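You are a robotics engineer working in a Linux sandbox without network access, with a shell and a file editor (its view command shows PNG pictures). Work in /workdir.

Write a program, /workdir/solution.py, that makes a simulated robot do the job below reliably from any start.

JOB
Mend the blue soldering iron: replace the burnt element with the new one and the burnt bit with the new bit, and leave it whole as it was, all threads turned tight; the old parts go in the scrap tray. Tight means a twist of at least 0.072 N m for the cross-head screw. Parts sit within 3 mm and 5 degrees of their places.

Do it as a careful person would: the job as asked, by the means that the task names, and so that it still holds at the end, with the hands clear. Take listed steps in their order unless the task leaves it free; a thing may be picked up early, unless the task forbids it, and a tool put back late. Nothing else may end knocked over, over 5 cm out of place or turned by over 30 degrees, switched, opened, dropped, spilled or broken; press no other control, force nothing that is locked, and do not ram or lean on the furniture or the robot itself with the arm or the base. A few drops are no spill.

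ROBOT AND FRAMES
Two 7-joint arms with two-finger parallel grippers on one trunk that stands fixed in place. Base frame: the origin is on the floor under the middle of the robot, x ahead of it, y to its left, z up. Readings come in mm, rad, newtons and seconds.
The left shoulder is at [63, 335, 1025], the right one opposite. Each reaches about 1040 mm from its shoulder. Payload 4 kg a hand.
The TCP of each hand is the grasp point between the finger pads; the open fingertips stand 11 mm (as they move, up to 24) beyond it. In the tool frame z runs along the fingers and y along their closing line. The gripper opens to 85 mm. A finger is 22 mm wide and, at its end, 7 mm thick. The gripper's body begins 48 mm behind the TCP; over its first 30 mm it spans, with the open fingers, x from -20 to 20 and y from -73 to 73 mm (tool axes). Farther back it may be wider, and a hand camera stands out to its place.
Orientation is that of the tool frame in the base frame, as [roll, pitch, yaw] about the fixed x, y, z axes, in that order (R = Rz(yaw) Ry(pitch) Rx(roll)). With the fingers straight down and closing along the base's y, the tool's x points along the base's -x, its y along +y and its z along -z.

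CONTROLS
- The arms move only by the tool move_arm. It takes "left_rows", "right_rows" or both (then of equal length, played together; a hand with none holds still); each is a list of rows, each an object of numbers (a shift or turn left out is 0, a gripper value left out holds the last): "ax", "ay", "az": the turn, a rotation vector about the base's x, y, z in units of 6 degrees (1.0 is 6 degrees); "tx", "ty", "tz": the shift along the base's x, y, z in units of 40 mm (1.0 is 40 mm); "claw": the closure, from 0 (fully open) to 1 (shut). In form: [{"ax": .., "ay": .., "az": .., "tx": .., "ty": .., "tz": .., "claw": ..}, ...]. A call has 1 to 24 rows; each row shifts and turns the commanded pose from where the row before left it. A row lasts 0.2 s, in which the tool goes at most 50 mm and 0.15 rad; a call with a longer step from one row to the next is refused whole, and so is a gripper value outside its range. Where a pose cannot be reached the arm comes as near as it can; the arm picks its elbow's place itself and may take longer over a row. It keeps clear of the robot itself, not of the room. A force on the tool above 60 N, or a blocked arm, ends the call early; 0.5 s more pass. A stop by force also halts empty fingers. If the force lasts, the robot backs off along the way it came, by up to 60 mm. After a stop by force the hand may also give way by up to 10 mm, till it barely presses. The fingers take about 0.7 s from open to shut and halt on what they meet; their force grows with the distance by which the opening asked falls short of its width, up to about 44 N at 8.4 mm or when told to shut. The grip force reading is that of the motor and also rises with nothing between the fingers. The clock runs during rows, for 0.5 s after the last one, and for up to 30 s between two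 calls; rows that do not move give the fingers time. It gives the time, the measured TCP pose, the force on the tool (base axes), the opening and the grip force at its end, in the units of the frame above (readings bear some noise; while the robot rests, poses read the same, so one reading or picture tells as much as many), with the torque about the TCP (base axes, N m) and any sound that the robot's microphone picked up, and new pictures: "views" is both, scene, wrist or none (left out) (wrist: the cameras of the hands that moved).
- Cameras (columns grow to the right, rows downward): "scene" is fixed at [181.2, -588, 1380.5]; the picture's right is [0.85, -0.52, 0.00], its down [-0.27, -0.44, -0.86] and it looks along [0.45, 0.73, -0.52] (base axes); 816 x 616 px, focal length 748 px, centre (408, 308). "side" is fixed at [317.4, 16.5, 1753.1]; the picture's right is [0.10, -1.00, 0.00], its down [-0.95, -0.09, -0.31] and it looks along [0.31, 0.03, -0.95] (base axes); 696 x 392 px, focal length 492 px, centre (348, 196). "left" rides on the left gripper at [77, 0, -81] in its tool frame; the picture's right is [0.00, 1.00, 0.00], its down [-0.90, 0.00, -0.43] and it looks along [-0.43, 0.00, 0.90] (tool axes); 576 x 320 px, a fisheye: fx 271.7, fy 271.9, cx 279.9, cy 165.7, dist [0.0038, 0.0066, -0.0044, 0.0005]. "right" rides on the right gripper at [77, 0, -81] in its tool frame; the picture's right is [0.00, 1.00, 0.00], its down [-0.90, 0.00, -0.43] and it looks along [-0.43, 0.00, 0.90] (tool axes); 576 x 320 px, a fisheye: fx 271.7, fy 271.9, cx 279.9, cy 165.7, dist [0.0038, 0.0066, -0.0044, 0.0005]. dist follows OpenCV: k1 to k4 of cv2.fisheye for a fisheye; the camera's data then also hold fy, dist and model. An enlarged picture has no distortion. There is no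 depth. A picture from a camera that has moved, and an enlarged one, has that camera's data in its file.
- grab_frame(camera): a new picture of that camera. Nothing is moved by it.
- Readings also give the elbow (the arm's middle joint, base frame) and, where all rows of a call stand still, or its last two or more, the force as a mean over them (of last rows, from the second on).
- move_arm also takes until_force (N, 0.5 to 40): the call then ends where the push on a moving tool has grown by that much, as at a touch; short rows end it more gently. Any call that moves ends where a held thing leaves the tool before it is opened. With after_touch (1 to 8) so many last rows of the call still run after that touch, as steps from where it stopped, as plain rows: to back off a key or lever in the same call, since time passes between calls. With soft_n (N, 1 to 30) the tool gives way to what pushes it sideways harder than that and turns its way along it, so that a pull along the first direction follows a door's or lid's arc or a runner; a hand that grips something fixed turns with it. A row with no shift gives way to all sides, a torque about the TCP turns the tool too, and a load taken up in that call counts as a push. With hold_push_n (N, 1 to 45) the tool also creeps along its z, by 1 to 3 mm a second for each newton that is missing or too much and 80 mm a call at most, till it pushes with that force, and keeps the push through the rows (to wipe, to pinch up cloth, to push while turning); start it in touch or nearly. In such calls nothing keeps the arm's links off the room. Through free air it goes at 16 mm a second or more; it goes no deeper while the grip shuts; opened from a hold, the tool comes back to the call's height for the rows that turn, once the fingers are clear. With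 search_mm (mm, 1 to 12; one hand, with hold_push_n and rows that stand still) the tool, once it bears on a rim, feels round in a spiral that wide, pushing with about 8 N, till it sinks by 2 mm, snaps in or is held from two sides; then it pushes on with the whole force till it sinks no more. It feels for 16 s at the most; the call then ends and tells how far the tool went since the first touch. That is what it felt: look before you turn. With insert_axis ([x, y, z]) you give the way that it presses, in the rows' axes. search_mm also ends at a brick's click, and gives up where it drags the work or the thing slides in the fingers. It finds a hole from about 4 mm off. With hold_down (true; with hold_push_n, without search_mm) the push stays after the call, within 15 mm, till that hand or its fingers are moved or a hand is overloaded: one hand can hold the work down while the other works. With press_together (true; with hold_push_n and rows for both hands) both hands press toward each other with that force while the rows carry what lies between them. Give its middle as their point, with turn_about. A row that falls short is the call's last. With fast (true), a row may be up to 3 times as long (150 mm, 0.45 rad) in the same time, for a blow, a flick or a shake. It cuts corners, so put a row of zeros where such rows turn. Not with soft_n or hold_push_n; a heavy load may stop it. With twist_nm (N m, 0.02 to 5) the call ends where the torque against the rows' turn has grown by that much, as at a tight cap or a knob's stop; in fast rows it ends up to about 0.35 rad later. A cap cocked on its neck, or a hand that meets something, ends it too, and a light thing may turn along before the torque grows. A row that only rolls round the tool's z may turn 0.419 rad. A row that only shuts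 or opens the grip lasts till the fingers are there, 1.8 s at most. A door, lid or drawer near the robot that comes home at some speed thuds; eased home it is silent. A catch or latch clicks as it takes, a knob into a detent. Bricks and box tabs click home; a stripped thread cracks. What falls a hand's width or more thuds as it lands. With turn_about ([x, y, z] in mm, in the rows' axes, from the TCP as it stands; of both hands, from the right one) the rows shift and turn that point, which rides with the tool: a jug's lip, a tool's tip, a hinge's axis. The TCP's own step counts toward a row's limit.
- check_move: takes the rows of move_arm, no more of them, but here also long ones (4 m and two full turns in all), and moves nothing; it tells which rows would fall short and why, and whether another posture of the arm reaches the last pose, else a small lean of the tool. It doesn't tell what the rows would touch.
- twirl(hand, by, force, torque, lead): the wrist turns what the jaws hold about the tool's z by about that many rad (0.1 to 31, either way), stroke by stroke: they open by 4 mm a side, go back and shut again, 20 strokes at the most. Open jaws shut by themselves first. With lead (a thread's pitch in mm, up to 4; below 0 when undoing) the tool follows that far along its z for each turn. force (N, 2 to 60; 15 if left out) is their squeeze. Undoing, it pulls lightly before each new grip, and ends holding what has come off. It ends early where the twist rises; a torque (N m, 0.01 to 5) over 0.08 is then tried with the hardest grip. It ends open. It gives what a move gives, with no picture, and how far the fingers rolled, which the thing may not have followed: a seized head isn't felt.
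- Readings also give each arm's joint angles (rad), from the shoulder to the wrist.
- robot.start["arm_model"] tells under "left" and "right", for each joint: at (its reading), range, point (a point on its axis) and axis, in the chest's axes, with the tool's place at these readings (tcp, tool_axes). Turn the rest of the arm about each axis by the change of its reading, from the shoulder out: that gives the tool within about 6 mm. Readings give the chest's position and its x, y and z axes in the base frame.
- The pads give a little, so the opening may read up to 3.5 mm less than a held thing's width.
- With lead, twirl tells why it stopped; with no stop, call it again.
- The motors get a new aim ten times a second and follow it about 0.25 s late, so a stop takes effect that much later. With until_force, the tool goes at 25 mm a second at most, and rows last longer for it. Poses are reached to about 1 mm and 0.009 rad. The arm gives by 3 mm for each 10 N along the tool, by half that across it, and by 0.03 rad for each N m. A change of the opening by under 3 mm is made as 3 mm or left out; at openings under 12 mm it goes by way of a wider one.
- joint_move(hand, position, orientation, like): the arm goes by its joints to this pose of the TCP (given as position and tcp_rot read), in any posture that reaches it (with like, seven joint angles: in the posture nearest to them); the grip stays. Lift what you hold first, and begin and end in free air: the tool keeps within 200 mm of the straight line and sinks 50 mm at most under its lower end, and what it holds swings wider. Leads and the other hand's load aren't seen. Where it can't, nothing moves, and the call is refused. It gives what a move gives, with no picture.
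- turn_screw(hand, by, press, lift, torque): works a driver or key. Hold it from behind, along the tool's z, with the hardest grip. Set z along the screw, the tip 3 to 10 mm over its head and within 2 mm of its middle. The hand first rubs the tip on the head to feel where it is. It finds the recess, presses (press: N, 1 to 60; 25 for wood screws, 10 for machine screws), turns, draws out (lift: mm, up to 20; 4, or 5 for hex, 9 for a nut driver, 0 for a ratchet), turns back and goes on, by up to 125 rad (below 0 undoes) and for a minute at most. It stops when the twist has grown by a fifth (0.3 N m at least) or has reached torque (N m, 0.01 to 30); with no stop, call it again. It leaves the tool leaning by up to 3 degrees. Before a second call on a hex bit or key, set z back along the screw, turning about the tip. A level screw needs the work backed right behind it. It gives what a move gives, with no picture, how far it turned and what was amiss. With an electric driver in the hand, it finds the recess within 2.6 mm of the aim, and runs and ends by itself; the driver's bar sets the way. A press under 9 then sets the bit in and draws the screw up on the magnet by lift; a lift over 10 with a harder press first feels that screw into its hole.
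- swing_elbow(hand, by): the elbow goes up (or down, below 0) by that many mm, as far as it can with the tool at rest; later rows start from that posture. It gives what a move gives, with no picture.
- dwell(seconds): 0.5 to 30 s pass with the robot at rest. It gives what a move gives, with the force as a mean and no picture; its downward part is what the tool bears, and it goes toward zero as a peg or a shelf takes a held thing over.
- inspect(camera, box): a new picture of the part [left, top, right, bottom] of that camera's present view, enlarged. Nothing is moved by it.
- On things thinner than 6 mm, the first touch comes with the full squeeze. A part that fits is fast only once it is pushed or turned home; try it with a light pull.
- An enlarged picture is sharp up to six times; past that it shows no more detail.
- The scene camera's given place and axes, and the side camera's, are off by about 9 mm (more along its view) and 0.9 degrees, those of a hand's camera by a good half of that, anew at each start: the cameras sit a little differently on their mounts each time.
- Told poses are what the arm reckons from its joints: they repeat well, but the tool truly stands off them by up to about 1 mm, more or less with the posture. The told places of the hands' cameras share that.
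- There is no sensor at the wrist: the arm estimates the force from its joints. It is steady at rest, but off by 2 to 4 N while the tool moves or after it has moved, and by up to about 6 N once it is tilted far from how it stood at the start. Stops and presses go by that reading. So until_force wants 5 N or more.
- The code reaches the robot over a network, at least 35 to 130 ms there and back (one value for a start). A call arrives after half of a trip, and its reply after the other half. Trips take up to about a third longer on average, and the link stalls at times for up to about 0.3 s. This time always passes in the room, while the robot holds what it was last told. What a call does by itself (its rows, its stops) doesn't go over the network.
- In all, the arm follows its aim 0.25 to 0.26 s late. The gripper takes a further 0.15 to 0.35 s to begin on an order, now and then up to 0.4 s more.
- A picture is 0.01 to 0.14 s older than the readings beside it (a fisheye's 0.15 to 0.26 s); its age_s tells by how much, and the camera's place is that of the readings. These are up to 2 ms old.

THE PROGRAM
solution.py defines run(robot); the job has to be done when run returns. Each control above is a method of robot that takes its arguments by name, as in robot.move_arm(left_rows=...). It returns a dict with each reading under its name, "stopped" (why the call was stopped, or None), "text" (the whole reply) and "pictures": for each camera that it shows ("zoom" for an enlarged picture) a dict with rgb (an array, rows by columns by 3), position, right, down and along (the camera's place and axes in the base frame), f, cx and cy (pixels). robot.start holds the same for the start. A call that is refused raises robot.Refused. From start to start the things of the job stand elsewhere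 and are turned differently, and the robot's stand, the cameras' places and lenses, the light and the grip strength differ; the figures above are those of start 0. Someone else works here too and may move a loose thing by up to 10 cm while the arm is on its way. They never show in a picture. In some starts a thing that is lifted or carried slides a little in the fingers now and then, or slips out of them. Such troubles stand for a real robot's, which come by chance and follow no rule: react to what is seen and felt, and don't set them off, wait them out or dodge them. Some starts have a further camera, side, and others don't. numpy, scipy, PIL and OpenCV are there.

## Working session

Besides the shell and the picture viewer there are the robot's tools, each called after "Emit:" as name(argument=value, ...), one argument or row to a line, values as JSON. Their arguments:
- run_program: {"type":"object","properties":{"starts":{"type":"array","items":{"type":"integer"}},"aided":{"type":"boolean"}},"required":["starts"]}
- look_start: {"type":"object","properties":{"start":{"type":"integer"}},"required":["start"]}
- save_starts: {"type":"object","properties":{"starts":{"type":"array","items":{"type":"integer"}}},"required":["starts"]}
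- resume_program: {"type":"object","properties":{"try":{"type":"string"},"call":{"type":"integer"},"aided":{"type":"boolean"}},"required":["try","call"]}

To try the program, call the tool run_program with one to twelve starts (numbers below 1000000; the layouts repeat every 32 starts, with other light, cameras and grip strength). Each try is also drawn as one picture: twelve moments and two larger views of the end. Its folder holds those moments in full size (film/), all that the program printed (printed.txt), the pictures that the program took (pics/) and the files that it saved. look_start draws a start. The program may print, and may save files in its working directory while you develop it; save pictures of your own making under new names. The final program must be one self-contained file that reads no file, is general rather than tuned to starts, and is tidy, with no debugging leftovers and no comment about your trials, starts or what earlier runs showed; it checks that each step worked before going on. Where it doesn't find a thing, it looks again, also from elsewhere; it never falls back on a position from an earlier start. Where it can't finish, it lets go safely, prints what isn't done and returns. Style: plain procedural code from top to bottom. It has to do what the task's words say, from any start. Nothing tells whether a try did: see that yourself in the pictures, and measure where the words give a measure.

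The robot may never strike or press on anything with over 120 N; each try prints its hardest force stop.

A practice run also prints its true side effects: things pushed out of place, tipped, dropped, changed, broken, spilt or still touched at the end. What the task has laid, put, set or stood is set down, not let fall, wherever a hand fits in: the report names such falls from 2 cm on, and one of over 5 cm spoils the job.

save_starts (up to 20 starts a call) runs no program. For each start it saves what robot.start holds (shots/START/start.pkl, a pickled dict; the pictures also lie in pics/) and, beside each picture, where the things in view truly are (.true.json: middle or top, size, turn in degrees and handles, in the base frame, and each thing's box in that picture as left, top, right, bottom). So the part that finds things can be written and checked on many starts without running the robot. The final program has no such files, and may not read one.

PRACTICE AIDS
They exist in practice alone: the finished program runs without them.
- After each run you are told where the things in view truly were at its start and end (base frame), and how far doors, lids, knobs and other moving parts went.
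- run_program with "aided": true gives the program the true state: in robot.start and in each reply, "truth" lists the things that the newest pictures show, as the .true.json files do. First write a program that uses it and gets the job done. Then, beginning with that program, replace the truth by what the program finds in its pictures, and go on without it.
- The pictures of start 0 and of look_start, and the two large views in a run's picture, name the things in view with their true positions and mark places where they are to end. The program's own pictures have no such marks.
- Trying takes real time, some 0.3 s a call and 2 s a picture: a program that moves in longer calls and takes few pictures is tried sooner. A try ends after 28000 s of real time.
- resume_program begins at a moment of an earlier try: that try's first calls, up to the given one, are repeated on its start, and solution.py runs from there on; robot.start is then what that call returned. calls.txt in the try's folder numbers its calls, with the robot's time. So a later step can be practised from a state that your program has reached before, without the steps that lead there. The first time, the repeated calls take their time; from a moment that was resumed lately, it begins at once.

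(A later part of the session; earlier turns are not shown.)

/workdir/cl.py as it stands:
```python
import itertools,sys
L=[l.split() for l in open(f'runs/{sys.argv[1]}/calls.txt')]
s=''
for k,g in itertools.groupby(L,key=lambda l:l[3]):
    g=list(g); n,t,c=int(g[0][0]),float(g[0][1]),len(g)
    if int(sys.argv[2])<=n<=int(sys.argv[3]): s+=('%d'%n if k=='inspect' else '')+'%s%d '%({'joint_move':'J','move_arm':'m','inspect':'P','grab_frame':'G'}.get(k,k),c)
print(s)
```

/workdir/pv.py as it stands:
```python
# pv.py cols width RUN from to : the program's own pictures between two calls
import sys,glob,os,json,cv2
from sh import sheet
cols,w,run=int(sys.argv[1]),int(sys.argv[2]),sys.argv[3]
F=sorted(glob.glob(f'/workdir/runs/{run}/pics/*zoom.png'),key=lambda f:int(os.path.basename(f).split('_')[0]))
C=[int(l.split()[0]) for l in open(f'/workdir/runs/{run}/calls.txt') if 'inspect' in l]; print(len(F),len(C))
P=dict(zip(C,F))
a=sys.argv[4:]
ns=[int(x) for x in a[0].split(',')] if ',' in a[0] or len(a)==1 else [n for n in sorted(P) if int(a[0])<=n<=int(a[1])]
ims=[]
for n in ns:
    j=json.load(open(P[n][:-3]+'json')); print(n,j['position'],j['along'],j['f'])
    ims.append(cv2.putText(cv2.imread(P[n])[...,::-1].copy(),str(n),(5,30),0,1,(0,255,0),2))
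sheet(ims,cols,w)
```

```bash
cd /workdir && cat src/p7.py src/p9.py src/p2.py src/p3.py
```

```text
# ---------------------------------------------------------------- taking, carrying and setting down

# Grips as (tilt of the tool against the part's axis, height on the part, where that point lies in the tool frame).
GRIPS = {
    ("screw", "standing"): [(74, 11.5, (-11.7, 0, 22.1)), (66, 11.5, (-11.4, 0, 23.6))],
    ("screw", "lying"): [(90, 11.5, (-11, 0, 21.5))],
    ("bit", "standing"): [(75, 39, (0, 0, 18)), (62, 41, (0, 0, 18))],
    ("bit", "lying"): [(90, 39, (0, 0, 21.5))],
    ("element", "standing"): [(tilt, 32, (0, 0, 15)) for tilt in (70, 58)] + [(80, 65, (0, 0, 15))],
    ("element", "lying"): [(75, 32, (0, 0, 15)), (88, 55, (0, 0, 15))],
    ("driver", "lying"): [(90, 86, (0, 0, 13))],
}
# Holds for a thing that is hard to get at: the height on the part, the gap that the fingers need there,
# their skew against its axis and their roll about it.
HOLDS = {
    "screw": [(14, 9, 0, 0), (9.5, 19, 90, 0)] + [(11, 17, skew, 0) for skew in (-35, 35)],
    "bit": [(39, 8, 0, 0), (12, 8, 0, 0), (31, 62, 90, 0)] + [(z, 22, skew, 0) for z in (39, 12) for skew in (-30, 30)],
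    "element": [(z, 18 + skew ** 2 / 60, skew, roll) for skew, roll in ((0, 0), (0, -35), (0, 35), (-30, 0), (30, 0))
                for z in (55, 32, 85)],
    "driver": [(z, gap, 0, roll) for roll in (0, -25, 25) for z, gap in ((86, 27), (35, 33))] + [(125, 6, 0, 0)],
}
OPENING = {"screw": 17, "bit": 22, "element": 40, "driver": 42}
DEEPEST = {"screw": 9.5, "bit": 23, "element": 11, "driver": 0}      # how far a part goes into a hole


def grip_pose(frame, toward, tilt, height, spot):
    """The tool's pose for a grip on a round part, with the wrist in the direction toward."""
    axes = frame[1] @ tool_axes(bearing(toward @ frame[1]), tilt)
    return place(frame, (0, 0, height)) - axes @ spot, axes


def on_iron(frame):
    off = frame[0] - things["iron"][0]
    return np.linalg.norm(off[:2]) < 30 and off[2] > -20


def rise_of(frame):
    """How far over the flange there is something to see, if the work is on the iron."""
    return max((frame[0] - things["iron"][0])[2], 0)


def clear_of_tube(name, frame, tool):
    """A screw on the iron can be reached only from the outside."""
    if kind_of(name) != "screw" or not on_iron(frame):
        return True
    return unit((frame[0] - things["iron"][0])[:2]) @ unit(-tool[1][:2, 2]) > np.cos(np.radians(35))


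def ways_to_take(name, grip):
    """Directions for the wrist, and for each the route into the grip and up."""
    frame = things[name]
    towards = [heading(side) for side in range(0, 360, 6)] if stands(frame) else [UP]
    tools = [(toward, grip_pose(frame, toward, *grip)) for toward in towards]
    tools = [(toward, tool) for toward, tool in tools if clear_of_tube(name, frame, tool)]
    return [toward for toward, _ in tools], [[backed(tool, 55), tool, shifted(tool, 30 * UP)] for _, tool in tools]


def ways_to_set(name, grasp, goals):
    """Numbers and spins of the goals, and for each the route: look-out, before, above, at the goal and away."""
    kind, choices, routes = kind_of(name), [], []
    for number, goal in enumerate(goals):
        spins = (range(0, 360, 60 if kind == "element" else 6) if stands(goal)
                 else [bearing(UP @ goal[1]) - bearing(-grasp[1][2])])
        for spin in spins:
            tool = join(spun(goal, spin), invert(grasp))
            if clear_of_tube(name, goal, tool):
                above = shifted(tool, (DEEPEST[kind] + 14 if stands(goal) else 100) * UP)
                before = look_out = shifted(above, -70 * stands(goal) * unit(tool[1][:, 2] * (1, 1, 0)))
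                if on_iron(goal):
                    look_out = things["iron"][0] - tool[1] @ (-10, 55 * (kind == "element"), 125), tool[1]
                choices.append((number, spin))
                routes.append([look_out, before, above, tool, backed(tool, 55)])
    return choices, routes


def choose_grip(name, goals, hands):
    """The cost, hand and grip that do best for taking the thing to one of the goals, and the posture there."""
    kind, rated = kind_of(name), []
    for hand in hands:
        for rank, grip in enumerate(GRIPS[kind, "standing" if stands(things[name]) else "lying"]):
            routes = ways_to_take(name, grip)[1]
            costs, postures = rate_routes(hand, routes, OPENING[kind], [name])
            cost, posture = costs.min() + 15 * (costs.min() > 10), None
            if goals and cost <= 10:
                routes = ways_to_set(name, join(invert(routes[0][1]), things[name]), goals)[1]
                costs, postures = rate_routes(hand, routes, OPENING[kind], [name], postures[costs.argmin()])
                cost, posture = cost + costs.min(), postures[costs.argmin()]
            rated.append((cost + 0.4 * rank, hand, grip, posture))
    return min(rated, key=lambda each: each[0])


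def fit_grasp(hand, view, spread, slide=0, swing=0):
    """Fit the held thing to a view, after sliding it along its axis and swinging it about the fingers' closing line.

    spread is in the tool's axes. Gives the thing's pose and the fit's quality.
    """
    (name, grasp), pads = held[hand], join(pose(hand), upright(16 * UP))
    guess = join((pads[0], pads[1] @ about(Y, swing)), shifted(join(grasp, upright(slide * UP)), -16 * UP))
    parts = [("pivot", pads), (kind_of(name), guess)]
    frame, quality = refine([view], parts, spread)
    return carried(parts, frame)[1][1], quality


def see_grasp(hand, spread=(1.5, 0.3, 1.5, 0.3, 2, 0.3)):
    """Measure how the held thing lies between the fingers; tell whether it was seen."""
    name, grasp = held[hand]
    shape, wider = SHAPES[kind_of(name)], 2.5 * np.array(spread)
    view = look(hand, place(join(pose(hand), grasp), shape["spot"]), shape["size"] + 15)
    near, far = fit_grasp(hand, view, spread), fit_grasp(hand, view, wider)
    frame, quality = far if far[1] > near[1] + 0.08 else near
    if kind_of(name) == "element":      # its long tube can slide far without falling out
        slips = itertools.product(place(invert(grasp), 16 * UP)[2] - np.arange(20, 105, 8), (-15, 0, 15))
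        far = max((fit_grasp(hand, view, wider, *slip) for slip in slips), key=lambda each: each[1])
        frame, quality = far if far[1] > quality + 0.1 else (frame, quality)
        frame = refine([view], [("element", frame)], (0, 0, 0, 0, 0, 6))[0]
    if quality > 0.3:
        held[hand] = name, join(invert(pose(hand)), frame)
    return quality > 0.3


def back_off(hand, opening, distance):
    """Let go and draw the hand back; it rises a little first, so that the fingertips drag nothing along."""
    set_fingers(hand, opening)
    shift_by(hand, 3 * UP)
    move_to(hand, backed(pose(hand), distance), step=15)


def grip_and_lift(hand, name, tool, spot, thinnest, thickest):
    """Move into the grip, shut the fingers and lift; tell whether the thing came along, else back off."""
    kind, opening = kind_of(name), width(hand)
    stopped = move_to(hand, backed(tool, 30)) or move_to(hand, backed(tool, 3), step=5, until_force=8)
    if not stopped:
        settle(hand, spot, place(tool, spot), 0.7, 3)
        if kind in SMALL and lies(things[name]):     # a thin part is gripped with the fingertips on the bench
            shift_by(hand, -4 * UP, step=2, until_force=6)
        set_fingers(hand, 0)
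    if stopped or not thinnest < width(hand) < thickest:
        empty = width(hand) < 3
        back_off(hand, opening, 55)
        if empty:
            vain_grips.append(things[name][0])
        if empty or kind in SMALL and name not in hosts:
            hunt(name, middle_of(name))
        return False
    frame, host = things.pop(name), hosts.pop(name, None)
    homes.setdefault(name, frame)
    sideways = (place(tool, spot) - place(pose(hand), spot)) @ tool[1][:, 1]
    held[hand] = name, shifted(join(invert(pose(hand)), frame), -sideways * Y)
    if shift_by(hand, (DEEPEST[kind] + 12) * UP, step=4, until_force=15 if kind == "screw" else 40):
        del held[hand]
        things[name] = frame
        hosts.update({name: host} if host else {})
        back_off(hand, opening, 55)
        raise Failed("the %s does not come off" % name)
    return True


def loose_grip(name, hold, side, tilt):
    """A grip with the pads' lowest corner: the tool's pose and the spot in its frame.

    For a lying part, side counts from its axis.
    """
    (height, gap, skew, roll), frame = hold, things[name]
    axes = tool_axes(side + lies(frame) * (bearing(frame[1][:, 2]) + skew), tilt)
    inset = (min(THICKNESS[kind_of(name)] / 2, 9) - 1) / np.abs(axes[2]).sum()
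    spot, axes = np.array([inset - 11, 0, fingertip(gap) - inset]), about(frame[1][:, 2], roll) @ axes
    return (place(frame, (0, 0, height)) - axes @ spot, axes), spot


def set_in_the_open(hand, spot, tilt):
    """Set the held thing down on a free place where it can be taken well; it is held at that spot of the tool frame."""
    name, grasp = held[hand]
    kind, options = kind_of(name), []
    body = place(grasp, np.linspace(0, SHAPES[kind]["profile"][-1][0], 9)[:, None] * UP)
    for x, y, side in itertools.product((480, 520, 560), range(-300, 301, 40), range(0, 360, 45)):
        axes = tool_axes(side, tilt)
        tool = np.array([x, y, state["bench"] + 12]) - axes @ spot, axes
        points = place(tool, body)
        room = min(gaps(points, 0, bench=False).min(), points[:, 0].min() - BENCH_EDGE + 10, 90)
        options.append((0.005 * abs(y) + 0.1 * (90 - room) + state["dice"].uniform(0, 2), tool))
    costs, tools = zip(*sorted(options, key=lambda each: each[0])[:60])
    grips = [grip_pose(shifted(join(tool, grasp), 20 * UP), UP, *GRIPS[kind, "lying"][0]) for tool in tools]
    costs += np.mean([rate_routes(each, [[grip] for grip in grips], OPENING[kind] + 20)[0].clip(0, 12)
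                      for each in HANDS], 0)
    tool = tools[begin_route(hand, [[shifted(tool, 80 * UP), tool] for tool in tools], width(hand) + 12, extra=costs)]
    shift_by(hand, -110 * UP, step=3, until_force=6)
    del held[hand]
    back_off(hand, width(hand) + 12, 90)
    hunt(name, place(tool, spot))


def lay_in_the_open(name):
    """Move a thing that is hard to get at to a free place, gripping it from whatever side there is room."""
    holds, sides, rated = HOLDS[kind_of(name)], list(itertools.product((0, 180), (0, 25, 45, 62))), []
    if not lies(things[name]):
        holds, sides = holds[:1], list(itertools.product(range(0, 360, 15), (45, 62)))
    for hand, (rank, hold) in itertools.product(HANDS, enumerate(holds)):
        tools = [loose_grip(name, hold, *side)[0] for side in sides]
        routes = [[backed(tool, 55), tool, shifted(tool, 30 * UP)] for tool in tools]
        cost = rate_routes(hand, routes, hold[1] + 10, [name])[0].min()
        rated.append((cost + 2 * rank / len(holds) + state["dice"].uniform(0, 1.5), hand, hold, routes))
    _, hand, hold, routes = min(rated, key=lambda each: each[0])
    park(other_hand(hand))
    set_fingers(hand, hold[1] + 10)
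    best = begin_route(hand, routes, hold[1] + 10, [name], limit=48)        # the fingers may brush what is next to it
    if confirm(hand, name):
        (tool, spot), tilt = loose_grip(name, hold, *sides[best]), sides[best][1] * lies(things[name])
        thinnest = max(min(hold[1], THICKNESS[kind_of(name)]) - 4, 3)
        if close(tool, routes[best][1], 5, 10) and grip_and_lift(hand, name, tool, spot, thinnest, hold[1] + 3):
            set_in_the_open(hand, spot, tilt)


def take(name, goals=(), hands=HANDS):
    """Grip a thing and lift it clear; gives the hand, or None if the thing turned out to be elsewhere."""
    kind = kind_of(name)
    for misses in range(9):
        cost, hand, grip, posture = choose_grip(name, goals, hands)
        awkward = name not in hosts and (misses % 4 == 3 or kind == "screw" and not lies(things[name]))
        if awkward or cost > 15 and hosts.get(name) != "iron":
            lay_in_the_open(name)
            continue
        park(other_hand(hand))
        set_fingers(hand, OPENING[kind])
        towards, routes = ways_to_take(name, grip)
        best = begin_route(hand, routes, OPENING[kind], [name], near=posture)
        if not confirm(hand, name, rise_of(things[name])):
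            return None
        tool, widths = grip_pose(things[name], towards[best], *grip), THICKNESS[kind] + np.array([-2.5, 2.5])
        if close(tool, routes[best][1], 10, 7) and grip_and_lift(hand, name, tool, grip[2], *widths):
            return hand
    raise Failed("the %s could not be taken" % name)


def lower_into(hand, goal, depth):
    """Put the held part's foot into a hole of that depth, trying a little to each side if it lands on the rim."""
    def short():
        return (place(pose(hand), foot) - goal[0])[2]

    foot, axes = held[hand][1][0], pose(hand)[1]
    forward, across = unit(axes[:, 2] * (1, 1, 0)), axes[:, 1]
    for off in (0, 1.3 * forward, -1.3 * forward, 1.3 * across, -1.3 * across):
        mouth = goal[0] + depth * UP + off
        for height in (8, 5):
            shift_by(hand, mouth + height * UP - place(pose(hand), foot))
        settle(hand, foot, mouth + 2.5 * UP, 0.6, 3)
        shift_by(hand, -(depth + 6) * UP, step=2, until_force=6)
        if short() < -2.5:      # nothing has held it up yet
            shift_by(hand, -10 * UP, step=2, until_force=6)
        elif 1 < short() < depth - 3:
            shift_by(hand, -(short() + 4) * UP, step=2, until_force=12, soft_n=3)
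        if -9 < short() < max(2.4, depth / 3, depth - 7):
            return True
        shift_by(hand, (depth - short() + 10) * UP, step=4)
    return False


def deliver(hand, host, seats, depth=0):
    """Set the held thing on one of the seats, given in the host's frame, and let go; depth is that of a seat's hole."""
    name = held[hand][0]
    kind = kind_of(name)
    for _ in range(6):
        goals = [join(things[host], seat) if host else seat for seat in seats]
        choices, routes = ways_to_set(name, held[hand][1], goals)
        best = begin_route(hand, routes, OPENING[kind] if depth else width(hand))
        (number, spin), (_, before, _, planned, _) = choices[best], routes[best]
        if host and not confirm(hand, host, rise_of(goals[number])):
            continue
        if not see_grasp(hand) and depth:
            continue
        goal = spun(join(things[host], seats[number]) if host else seats[number], spin)
        tool = join(goal, invert(held[hand][1]))
        if not close(tool, planned, 10, 2.5):
            continue
        if depth:
            move_to(hand, before)
            stopped = move_to(hand, shifted(tool, (DEEPEST[kind] + 14) * UP), until_force=10)
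            done = not stopped and lower_into(hand, goal, depth)
        else:
            move_to(hand, shifted(tool, 15 * UP), until_force=10)
            shift_by(hand, -35 * UP, step=3, until_force=6)
            done = (pose(hand)[0] - tool[0])[2] < 6
        if done:
            del held[hand]
            things[name] = goal
            hosts.update({name: host} if depth else {})
            back_off(hand, OPENING[kind], 55 if depth else 90)
            return
        shift_by(hand, 15 * UP)
    raise Failed("the %s could not be set down" % name)


# ---------------------------------------------------------------- the job

def tray_seats(kind, across):
    """Poses for a part just over the tray's floor."""
    (tilt, height, _), length = SHAPES[kind]["rests"][1], SHAPES[kind]["profile"][-1][0]
    turns = [about(UP, yaw) @ about(Y, tilt) for yaw in (0, 180)]
    return [((0, across, 14 + height) - axes @ (0, 0, length / 2), axes) for axes in turns]


def in_tray(name):
    return over_tray(place(things[name], [(0, 0, 0), SHAPES[kind_of(name)]["profile"][-1][0] * UP]))


def find_dropped(name, place_lost, holes):
    """A part that fell near one of the holes is looked for there when it is taken again, any other on the bench."""
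    near = [(np.linalg.norm((frame[0] - place_lost)[:2]), host, frame) for host, frame in holes]
    _, host, frame = min(near + [(90, None, None)], key=lambda each: each[0])
    if host:
        hosts[name], things[name] = host, frame
    else:
        hunt(name, place_lost)


def carry(name, host, seats, depth=0):
    """Take a part to one of the seats on a host, and see that it is there."""
    if host == "tray" and name in things and in_tray(name):
        return      # it fell into the tray and could not be taken again
    for _ in range(8):
        holes = [(hosts[name], things[name])] if name in hosts else []
        try:
            if name not in things:
                hunt(name)
            if name not in hosts and host == "rack":
                if not in_tray(name):
                    return      # a screw that has fallen on the bench may wait there
                lay_in_the_open(name)
                continue
            hand = take(name, [join(things[host], seat) for seat in seats])
            if not hand:
                continue
            deliver(hand, host, seats, depth)
            seat = things[name]
            if depth:
                placed = confirm(hand, name, rise_of(seat)) and things[name][0][2] < seat[0][2] + 1.8
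            else:
                placed = confirm(hand, host) and in_tray(name)
            park(hand)
            if placed:
                return
        except Dropped as lost:
            find_dropped(*lost.args, holes + [(host, join(things[host], seats[0]))] * bool(depth))
    raise Failed("the %s does not stay on the %s" % (name, host))


def put_in(name):
    carry(name, "iron", [screw_seat(name, LOOSE)], 4.5)


def turn_screws(way, waiting):
    """Undo or tighten the screws in the list. One that the driver has thrown out of its hole is searched for first."""
    name = state.pop("unseen", None)
    if name in hosts:
        _, hand, grip, _ = choose_grip(name, (), HANDS)
        begin_route(hand, ways_to_take(name, grip)[1], width(hand), [name])
        confirm(hand, name)
        park(hand)
    for name in set(waiting) - set(hosts):
        if way > 0:
            waiting.remove(name)
        else:
            put_in(name)
    drive_all(way, waiting)


def take_out(name, hole):
    """Move a screw from the iron to a hole of the rack; if it does not come, undo it further."""
    if state.pop("stuck", None) == name:
        undone[name] = FREE - STROKE_RISE
        turn_screws(1, [name])
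    try:
        carry(name, "rack", [upright((hole, 0, 12.5))], 9.5)
    except Failed:
        state["stuck"] = name if hosts.get(name) == "iron" else None
        raise


def clear_hands():
    """Set down what a hand holds, the driver at its place and a part on the bench, and move the hands away."""
    try:
        if "driver" in homes:
            drive_all(1, [])
        for hand in list(held):
            set_in_the_open(hand, (0, 0, 20), 0)
    except (Failed, state["robot"].Refused):
        for hand in list(held):
            name, grasp = held.pop(hand)
            shift_by(hand, (state["bench"] - pose(hand)[0][2]) * UP, step=5, until_force=6)
            things[name] = join(pose(hand), grasp)
            back_off(hand, width(hand) + 12, 60)
    for hand in HANDS:
        with contextlib.suppress(Failed):
            park(hand)


def steps():
    yield "finding the things", survey, ()
    yield "scrapping the burnt bit", carry, ("old bit", "tray", tray_seats("bit", -30))
    yield "undoing the screws", turn_screws, (1, list(SCREWS))
    for name, hole in zip(SCREWS, (-30, 0, -60)):
        yield "taking out the " + name, take_out, (name, hole)
    yield "scrapping the burnt element", carry, ("old element", "tray", tray_seats("element", 14))
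    yield "fitting the new element", carry, ("new element", "iron", [upright(ELEMENT_SEAT)], 10.5)
    for name in reversed(SCREWS):
        yield "putting in the " + name, put_in, (name,)
    yield "tightening the screws", turn_screws, (-1, list(SCREWS))
    yield "fitting the new bit", carry, ("new bit", "iron", [upright(BIT_SEAT)], 22.5)


def attempt(title, step, args):
    """Do a step, with up to six tries; tell whether it worked."""
    for _ in range(6):
        try:
            step(*args)
            return True
        except (Failed, state["robot"].Refused) as trouble:
            print("Trouble in %s: %s" % (title, trouble))
            clear_hands()
    return False


def run(robot):
    state.update(robot=robot, now=robot.start, arms=robot.start["arm_model"], bench=745.0,
                 mounts=dict.fromkeys(HANDS, MOUNT))
    plan = list(steps())
    for number, step in enumerate(plan):
        if not attempt(*step):
            print("Not done: " + "; ".join(title for title, _, _ in plan[number:]) + ".")
            return
    print("The iron is mended.")


# ---------------------------------------------------------------- the things' shapes

def rectangle(length, breadth, z, corner=0):
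    x, y = length / 2, breadth / 2
    return ([((corner - x, s * y, z), (x - corner, s * y, z)) for s in (-1, 1)]
            + [((s * x, corner - y, z), (s * x, y - corner, z)) for s in (-1, 1)])


def ring(z, radius, bearings):
    return [(*(22 * heading(b))[:2], z, radius) for b in bearings]


# Colours as log(red / green), log(green / blue) and how far they may be off.
COLOURS = {"yellow": (0.21, 1.04, 0.5), "red": (0.7, 0.24, 0.33), "wood": (0.25, 0.45, 0.2),
           "orange": (0.42, 0.35, 0.2), "blue": (-0.3, -0.55, 0.48)}
# profile: the round wall as (z, radius); rims: circles as (x, y, z, radius); details: rims for a close fit;
# edges: lines; spot: a point near its middle; size: how far it reaches from there; grain: the size of its telling
# features; rests: ways to rest on the bench as (tilt, height of the spot, colour of the spot).
SHAPES = {
    "screw": {"profile": [(0, 2.5), (9.5, 2.5), (9.5, 4.5), (19, 4.5)],
              "rims": [(0, 0, 19, 3.7), (0, 0, 9.5, 4.5), (0, 0, 0, 2.2)],
              "spot": (0, 0, 14), "size": 15, "grain": 1, "rests": [(90, 4.5, None)]},
    "head": {"rims": [(0, 0, 18.8, 2.8), (0, 0, 9.5, 4.5)]},
    "bit": {"profile": [(0, 4), (46.5, 4), (62, 0.8)], "rims": [(0, 0, 0, 4)],
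            "spot": (0, 0, 50), "size": 45, "grain": 2.5,
            "rests": [(0, 50, None), (90, 4, None), (79, 8, None), (98, 3, None)]},
    "element": {"profile": [(0, 6), (11, 6), (11, 30), (12.5, 30), (12.5, 9.15), (99, 9.15)],
                "rims": [(0, 0, 0, 5.7), (0, 0, 12.5, 30), (0, 0, 99, 9.15)],
                "details": [(0, 0, 11, 30), (0, 0, 12.5, 9.15), (0, 0, 99, 4.4)] + ring(12.5, 2.9, range(0, 360, 60)),
                "spot": (0, 0, 50), "size": 55, "grain": 4.5,
                "rests": [(0, 50, None), (103.5, 20, None), (24, 48, None), (85, 34, None)]},
    "driver": {"profile": [(1, 7), (4, 12.5), (7, 15.3), (11, 16.3), (50, 16.3), (62, 15.3), (79, 12.4), (85, 12),
                           (94.5, 13.1), (97.5, 12.7), (100.5, 11.5), (103.1, 8), (104, 3), (188.5, 3), (188.5, 2.8),
                           (200.5, 2.8), (204, 0.9)],
               "rims": [(0, 0, 16, 16.3), (0, 0, 79, 12.4), (0, 0, 101, 11), (0, 0, 188.5, 3), (0, 0, 204, 0.9)],
               "spot": (0, 0, 92), "size": 112, "grain": 5, "rests": [(91.8, 13, "orange")]},
    "iron": {"profile": [(-14, 30), (-2, 30)], "rims": [(0, 0, -2, 30), (0, 0, -14, 30)],
             "spot": (0, 0, 0), "size": 40, "grain": 5, "rests": [(0, 142, None)]},
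    "tray": {"edges": rectangle(160, 120, 25, 10),
             "spot": (0, 0, 4), "size": 100, "grain": 6, "rests": [(0, 4, "yellow")]},
    "rack": {"edges": rectangle(160, 50, 22), "rims": [(x, 0, 22, 2.7) for x in (-60, -30, 0)] + [(52, 0, 22, 7.1)],
             "spot": (15, 0, 22), "size": 90, "grain": 5, "rests": [(0, 22, "red")]},
    "spares": {"edges": rectangle(140, 50, 22), "rims": [(-30, 0, 22, 7.3), (45, 0, 22, 5)],
               "spot": (0, 0, 22), "size": 75, "grain": 5, "rests": [(0, 22, "wood")]},
    "leaflet": {},
    "pivot": {},
    "pad": {"edges": [((0, y, -15), (0, y, 15)) for y in (-2.5, 2.5)]
            + [((0, -2, z), (0, 2, z)) for z in (-17, 17)] * 2},
}
SMALL = ("screw", "bit")
THICKNESS = {"screw": 9, "bit": 8, "element": 18, "driver": 27}
# Room that a thing takes up: walls from a to b in its frame, their half width and their height above the line.
BULK = {
    "screw": [((0, 0, 3), (0, 0, 15), 4.5, 4)],
    "bit": [((0, 0, 4), (0, 0, 58), 4, 4)],
    "element": [((0, 0, 9), (0, 0, 90), 11, 9)]
    + [((0, 0, 11), 21 * heading(b) + 11 * UP, 9, 1) for b in range(0, 360, 45)],
    "driver": [((0, 0, 17), (0, 0, 87), 17, 17), ((0, 0, 100), (0, 0, 201), 3, 3)],
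    "iron": [((0, 0, 0), (0, 0, 0), 30, 0), ((32, -8, 0), (32, 8, 0), 11, -78), ((0, -20, 0), (0, -36, 0), 8, -78)]
    + [((x, -32, 0), (x, 32, 0), 27, -136) for x in (-10, 15, 40)],
    "leaflet": [((x, -300, 0), (x, 140, 0), 25, top) for x, top in ((25, 25), (37, 60), (57, 140), (100, 267))],
    "tray": [(a, b, 3, 28) for a, b in rectangle(154, 114, 0)],
    "rack": [((-55, 0, 0), (55, 0, 0), 24, 22)] + [(a, b, 7, 22) for a, b in rectangle(144, 34, 0)],
    "spares": [((-45, 0, 0), (45, 0, 0), 24, 22)] + [(a, b, 7, 22) for a, b in rectangle(124, 34, 0)],
}
# Flat tops that a loose part may come to rest on: middle and half size in the thing's frame, height over the bench.
TOPS = {"iron": ((15, 0), (50, 55), 6), "tray": ((0, 0), (77, 57), 4), "rack": ((0, 0), (80, 25), 22),
        "spares": ((0, 0), (70, 25), 22)}


# ---------------------------------------------------------------- pictures

MOUNT = np.array([77.0, 0, -81]), about(Y, -25.42) @ about(UP, 90)


def snap(hand, box):
    """An enlarged picture from a hand's camera, taken at rest."""
    time.sleep(0.3)
    picture = call("inspect", camera=hand, box=[int(v) for v in box])["pictures"]["zoom"]
    return {"hand": hand, "tool": pose(hand), "posture": reading(hand, "joint angles"), "opening": width(hand),
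            "box": box, "rgb": picture["rgb"], "f": picture["f"],
            "centre": np.array([picture["cx"], picture["cy"]]) - 0.5}


def look(hand, point, reach):
    """A picture of all that lies within reach of a point."""
    seen = place(invert(join(pose(hand), state["mounts"][hand])), point)
    aside = np.hypot(*seen[:2]) + 1e-6
    middle = 272 * np.arctan2(aside, seen[2]) * seen[:2] / aside + (280, 166)
    half = np.clip(272 * reach / np.linalg.norm(seen), 27, 159)
    middle = np.clip(middle, (half + 90, half), (470 - half, 320 - half))
    return snap(hand, np.r_[middle - half, middle + half])


def camera(view):
    return join(view["tool"], state["mounts"][view["hand"]])


def project(view, points):
    seen = place(invert(camera(view)), points)
    return seen[..., :2] / np.maximum(seen[..., 2:], 1) * view["f"] + view["centre"]


def on_level(view, pixels, height):
    """Where the rays through pixels come down to a height."""
    eye, facing = camera(view)
    ways = np.concatenate([(pixels - view["centre"]) / view["f"], np.ones_like(pixels[..., :1])], -1) @ facing.T
    return eye + ways * (height - eye[2]) / np.minimum(ways[..., 2:], -0.01)
```

```bash
cd /workdir && python cl.py 058_start1027 500 1300; cat sh.py ed.py mk.sh
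```

```text
J2 502P1 m6 J1 510P2 m10 522P1 J2 m1 J2 528P1 m5 J13 547P2 m9 558P1 J4 m1 J2 566P1 m7 J5 579P2 m5 586P1 J2 m1 J2 592P1 m1 594P1 m1 596P1 J5 m2 604P1 J1 606P1 J1 608P1 J3 m1 J5 618P1 m5 J6 630P2 m10 642P1 J2 m1 J7 653P1 m7 J9 670P2 m12 684P1 J4 m1 J2 692P1 m6 J1 700P2 m21 J1 724P1 m1 726P1 m1 728P1 J10 m2 741P1 J5 m1 748P1 J3 752P1 J3 756P1 J1 758P1 J4 m1 764P1 J3 768P1 J3 772P1 J7 780P1 J2 783P1 J4 788P1 J1 790P1 J10 m1 802P1 J5 808P1 J1 810P1 J5 m1 817P1 J3 m1 822P1 J2 m1 826P1 J5 832P1 J1 834P1 J6 841P1 J1 843P1 J1 845P1 J1 847P1 J1 849P1 J1 851P1 J3 m1 856P1 J1 858P1 J2 861P1 J3 m1 866P1 J2 m1 870P1 J3 874P1 J1 876P1 J3 m1 881P1 J2 m1 885P1 J2 m1 889P1 J5 m1 896P1 J1 m1 899P1 J1 901P1 J5 907P1 J2 m1 911P1 J2 m1 915P1 J6 922P1 J4 927P1 J3 931P1 J1 933P1 J4 m1 939P1 J3 m1 944P1 J1 946P1 J1 948P1 J5 m1 955P1 J2 958P1 J2 961P1 J1 m1 964P1 J1 966P1 J1 968P1 J3 m1 973P1 J1 975P1 J2 978P1 J1 980P1 J1 982P1 J6 m1 990P1 J2 993P1 J1 995P1 J1 997P1 J1 999P1 J1 1001P1 J2 1004P1 J1 1006P1 J1 1008P1 J2 1011P1 J2 1014P1 J3 m1 J3 1022P1 m8 J4 m1 1036P1 J1 m1 1039P1 J2 1042P1 J1 1044P1 J5 m1 1051P1 J5 m1 1058P1 J1 1060P1 J1 1062P1 J1 1064P1 J7 m1 1073P1 J4 1078P1 J3 1082P1 J3 1086P1 J1 1088P1 J4 m1 1094P1 J1 1096P1 J2 1099P1 J4 1104P1 J3 1108P1 J3 1112P1 J1 1114P1 J4 m1 1120P1 J1 1122P1 J1 1124P1 J5 1130P1 J1 1132P1 J6 m1 1140P1 J4 1145P1 J1 1147P1 J4 1152P1 J5 1158P1 J4 1163P1 J6 1170P1 J4 m1 1176P1 J1 1178P1 J2 1181P1 J2 m1 1185P1 J2 m1 1189P1 J3 1193P1 J1 1195P1 J6 1202P1 J1 1204P1 J6 m1 1212P1 J1 m1 1215P1 J6 1222P1 J1 1224P1 J1 1226P1 J3 1230P1 J3 1234P1 J3 1238P1 J5 m1 1245P1 J2 m1 1249P1 J1 m1 1252P1 J1 1254P1 J2 1257P1 J2 m1 1261P1 J1 m1 1264P1 J1 m1 1267P1 J3 m1 1272P1 J2 1275P1 J5 1281P1 J3 1285P1 J2 1288P1 J2 m1 1292P1 J2 m1 1296P1 J1 1298P1 J1 1300P1 
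import pickle,sys,cv2,numpy as np
def sheet(ims,cols,w,out='tmp/a.png'):
    ims=[cv2.resize(i,(w,int(w*i.shape[0]/i.shape[1])),interpolation=cv2.INTER_AREA if w<i.shape[1] else cv2.INTER_CUBIC) for i in ims]
    h=max(i.shape[0] for i in ims); S=np.zeros((h*((len(ims)+cols-1)//cols),w*cols,3),np.uint8)
    for k,i in enumerate(ims): S[k//cols*h:k//cols*h+i.shape[0],k%cols*w:k%cols*w+w]=i
    cv2.imwrite(out,S[...,::-1])
if __name__=='__main__':
    V=pickle.load(open(sys.argv[1]+'/D.pkl','rb'))['views']
    V=eval('V'+sys.argv[4]) if len(sys.argv)>4 else V; [v.update(rgb=cv2.imdecode(v['rgb'],1)) for v in V if v['rgb'].ndim<3]
    sheet([cv2.putText(v['rgb'].copy(),'%s %s'%(v['n'],v['tag']),(5,25),0,.8,(0,255,0),2) for v in V],int(sys.argv[2]),int(sys.argv[3]))
def sub(f,a,b):
    f='/workdir/src/'+f+'.py'; s=open(f).read(); assert s.count(a)==1,(f,a,s.count(a)); open(f,'w').write(s.replace(a,b))
#!/bin/bash
# usage: mk.sh LAST "SKIP" "RESUME"
cd /workdir
cat src/p[1-9].py src/dev.py > solution.py
cat drops.py >> solution.py; echo "LAST=${1:-99}; SKIP=[${2}]; RESUME=${3:-None}" >> solution.py
python -c "import ast;ast.parse(open('/workdir/solution.py').read())" && wc -l solution.py
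```

```bash
cd /workdir && python pv.py 4 400 058_start1027 618 730
```

```text
1318 1318
618 [457.6, 228.6, 862.9] [0.8002, 0.031, -0.5989] 371.6
630 [539.0, -54.9, 1020.6] [0.3844, 0.6516, -0.6541] 1192.6
631 [539.0, -54.9, 1020.8] [0.3846, 0.6516, -0.654] 370.8
642 [611.1, -40.4, 1016.1] [0.3848, 0.6618, -0.6435] 969.7
653 [584.3, -5.0, 894.2] [0.6482, -0.3727, -0.664] 350.8
670 [661.6, 244.1, 1023.3] [0.0501, -0.746, -0.6642] 1346.0
671 [661.5, 244.2, 1023.4] [0.0502, -0.746, -0.6641] 1175.3
684 [677.3, 216.4, 1015.7] [0.0437, -0.7434, -0.6673] 1202.0
692 [714.9, -235.8, 911.1] [0.0025, 0.6476, -0.7619] 367.6
700 [701.3, -81.6, 1046.3] [-0.1088, 0.6362, -0.7639] 1228.8
701 [701.3, -81.5, 1045.8] [-0.1093, 0.6364, -0.7636] 1028.8
724 [713.7, -73.3, 1016.1] [-0.1532, 0.731, -0.665] 1094.7
726 [716.5, -87.5, 1050.3] [-0.1529, 0.7307, -0.6653] 1299.8
728 [719.7, -101.9, 1084.8] [-0.1531, 0.7308, -0.6652] 1521.4
```

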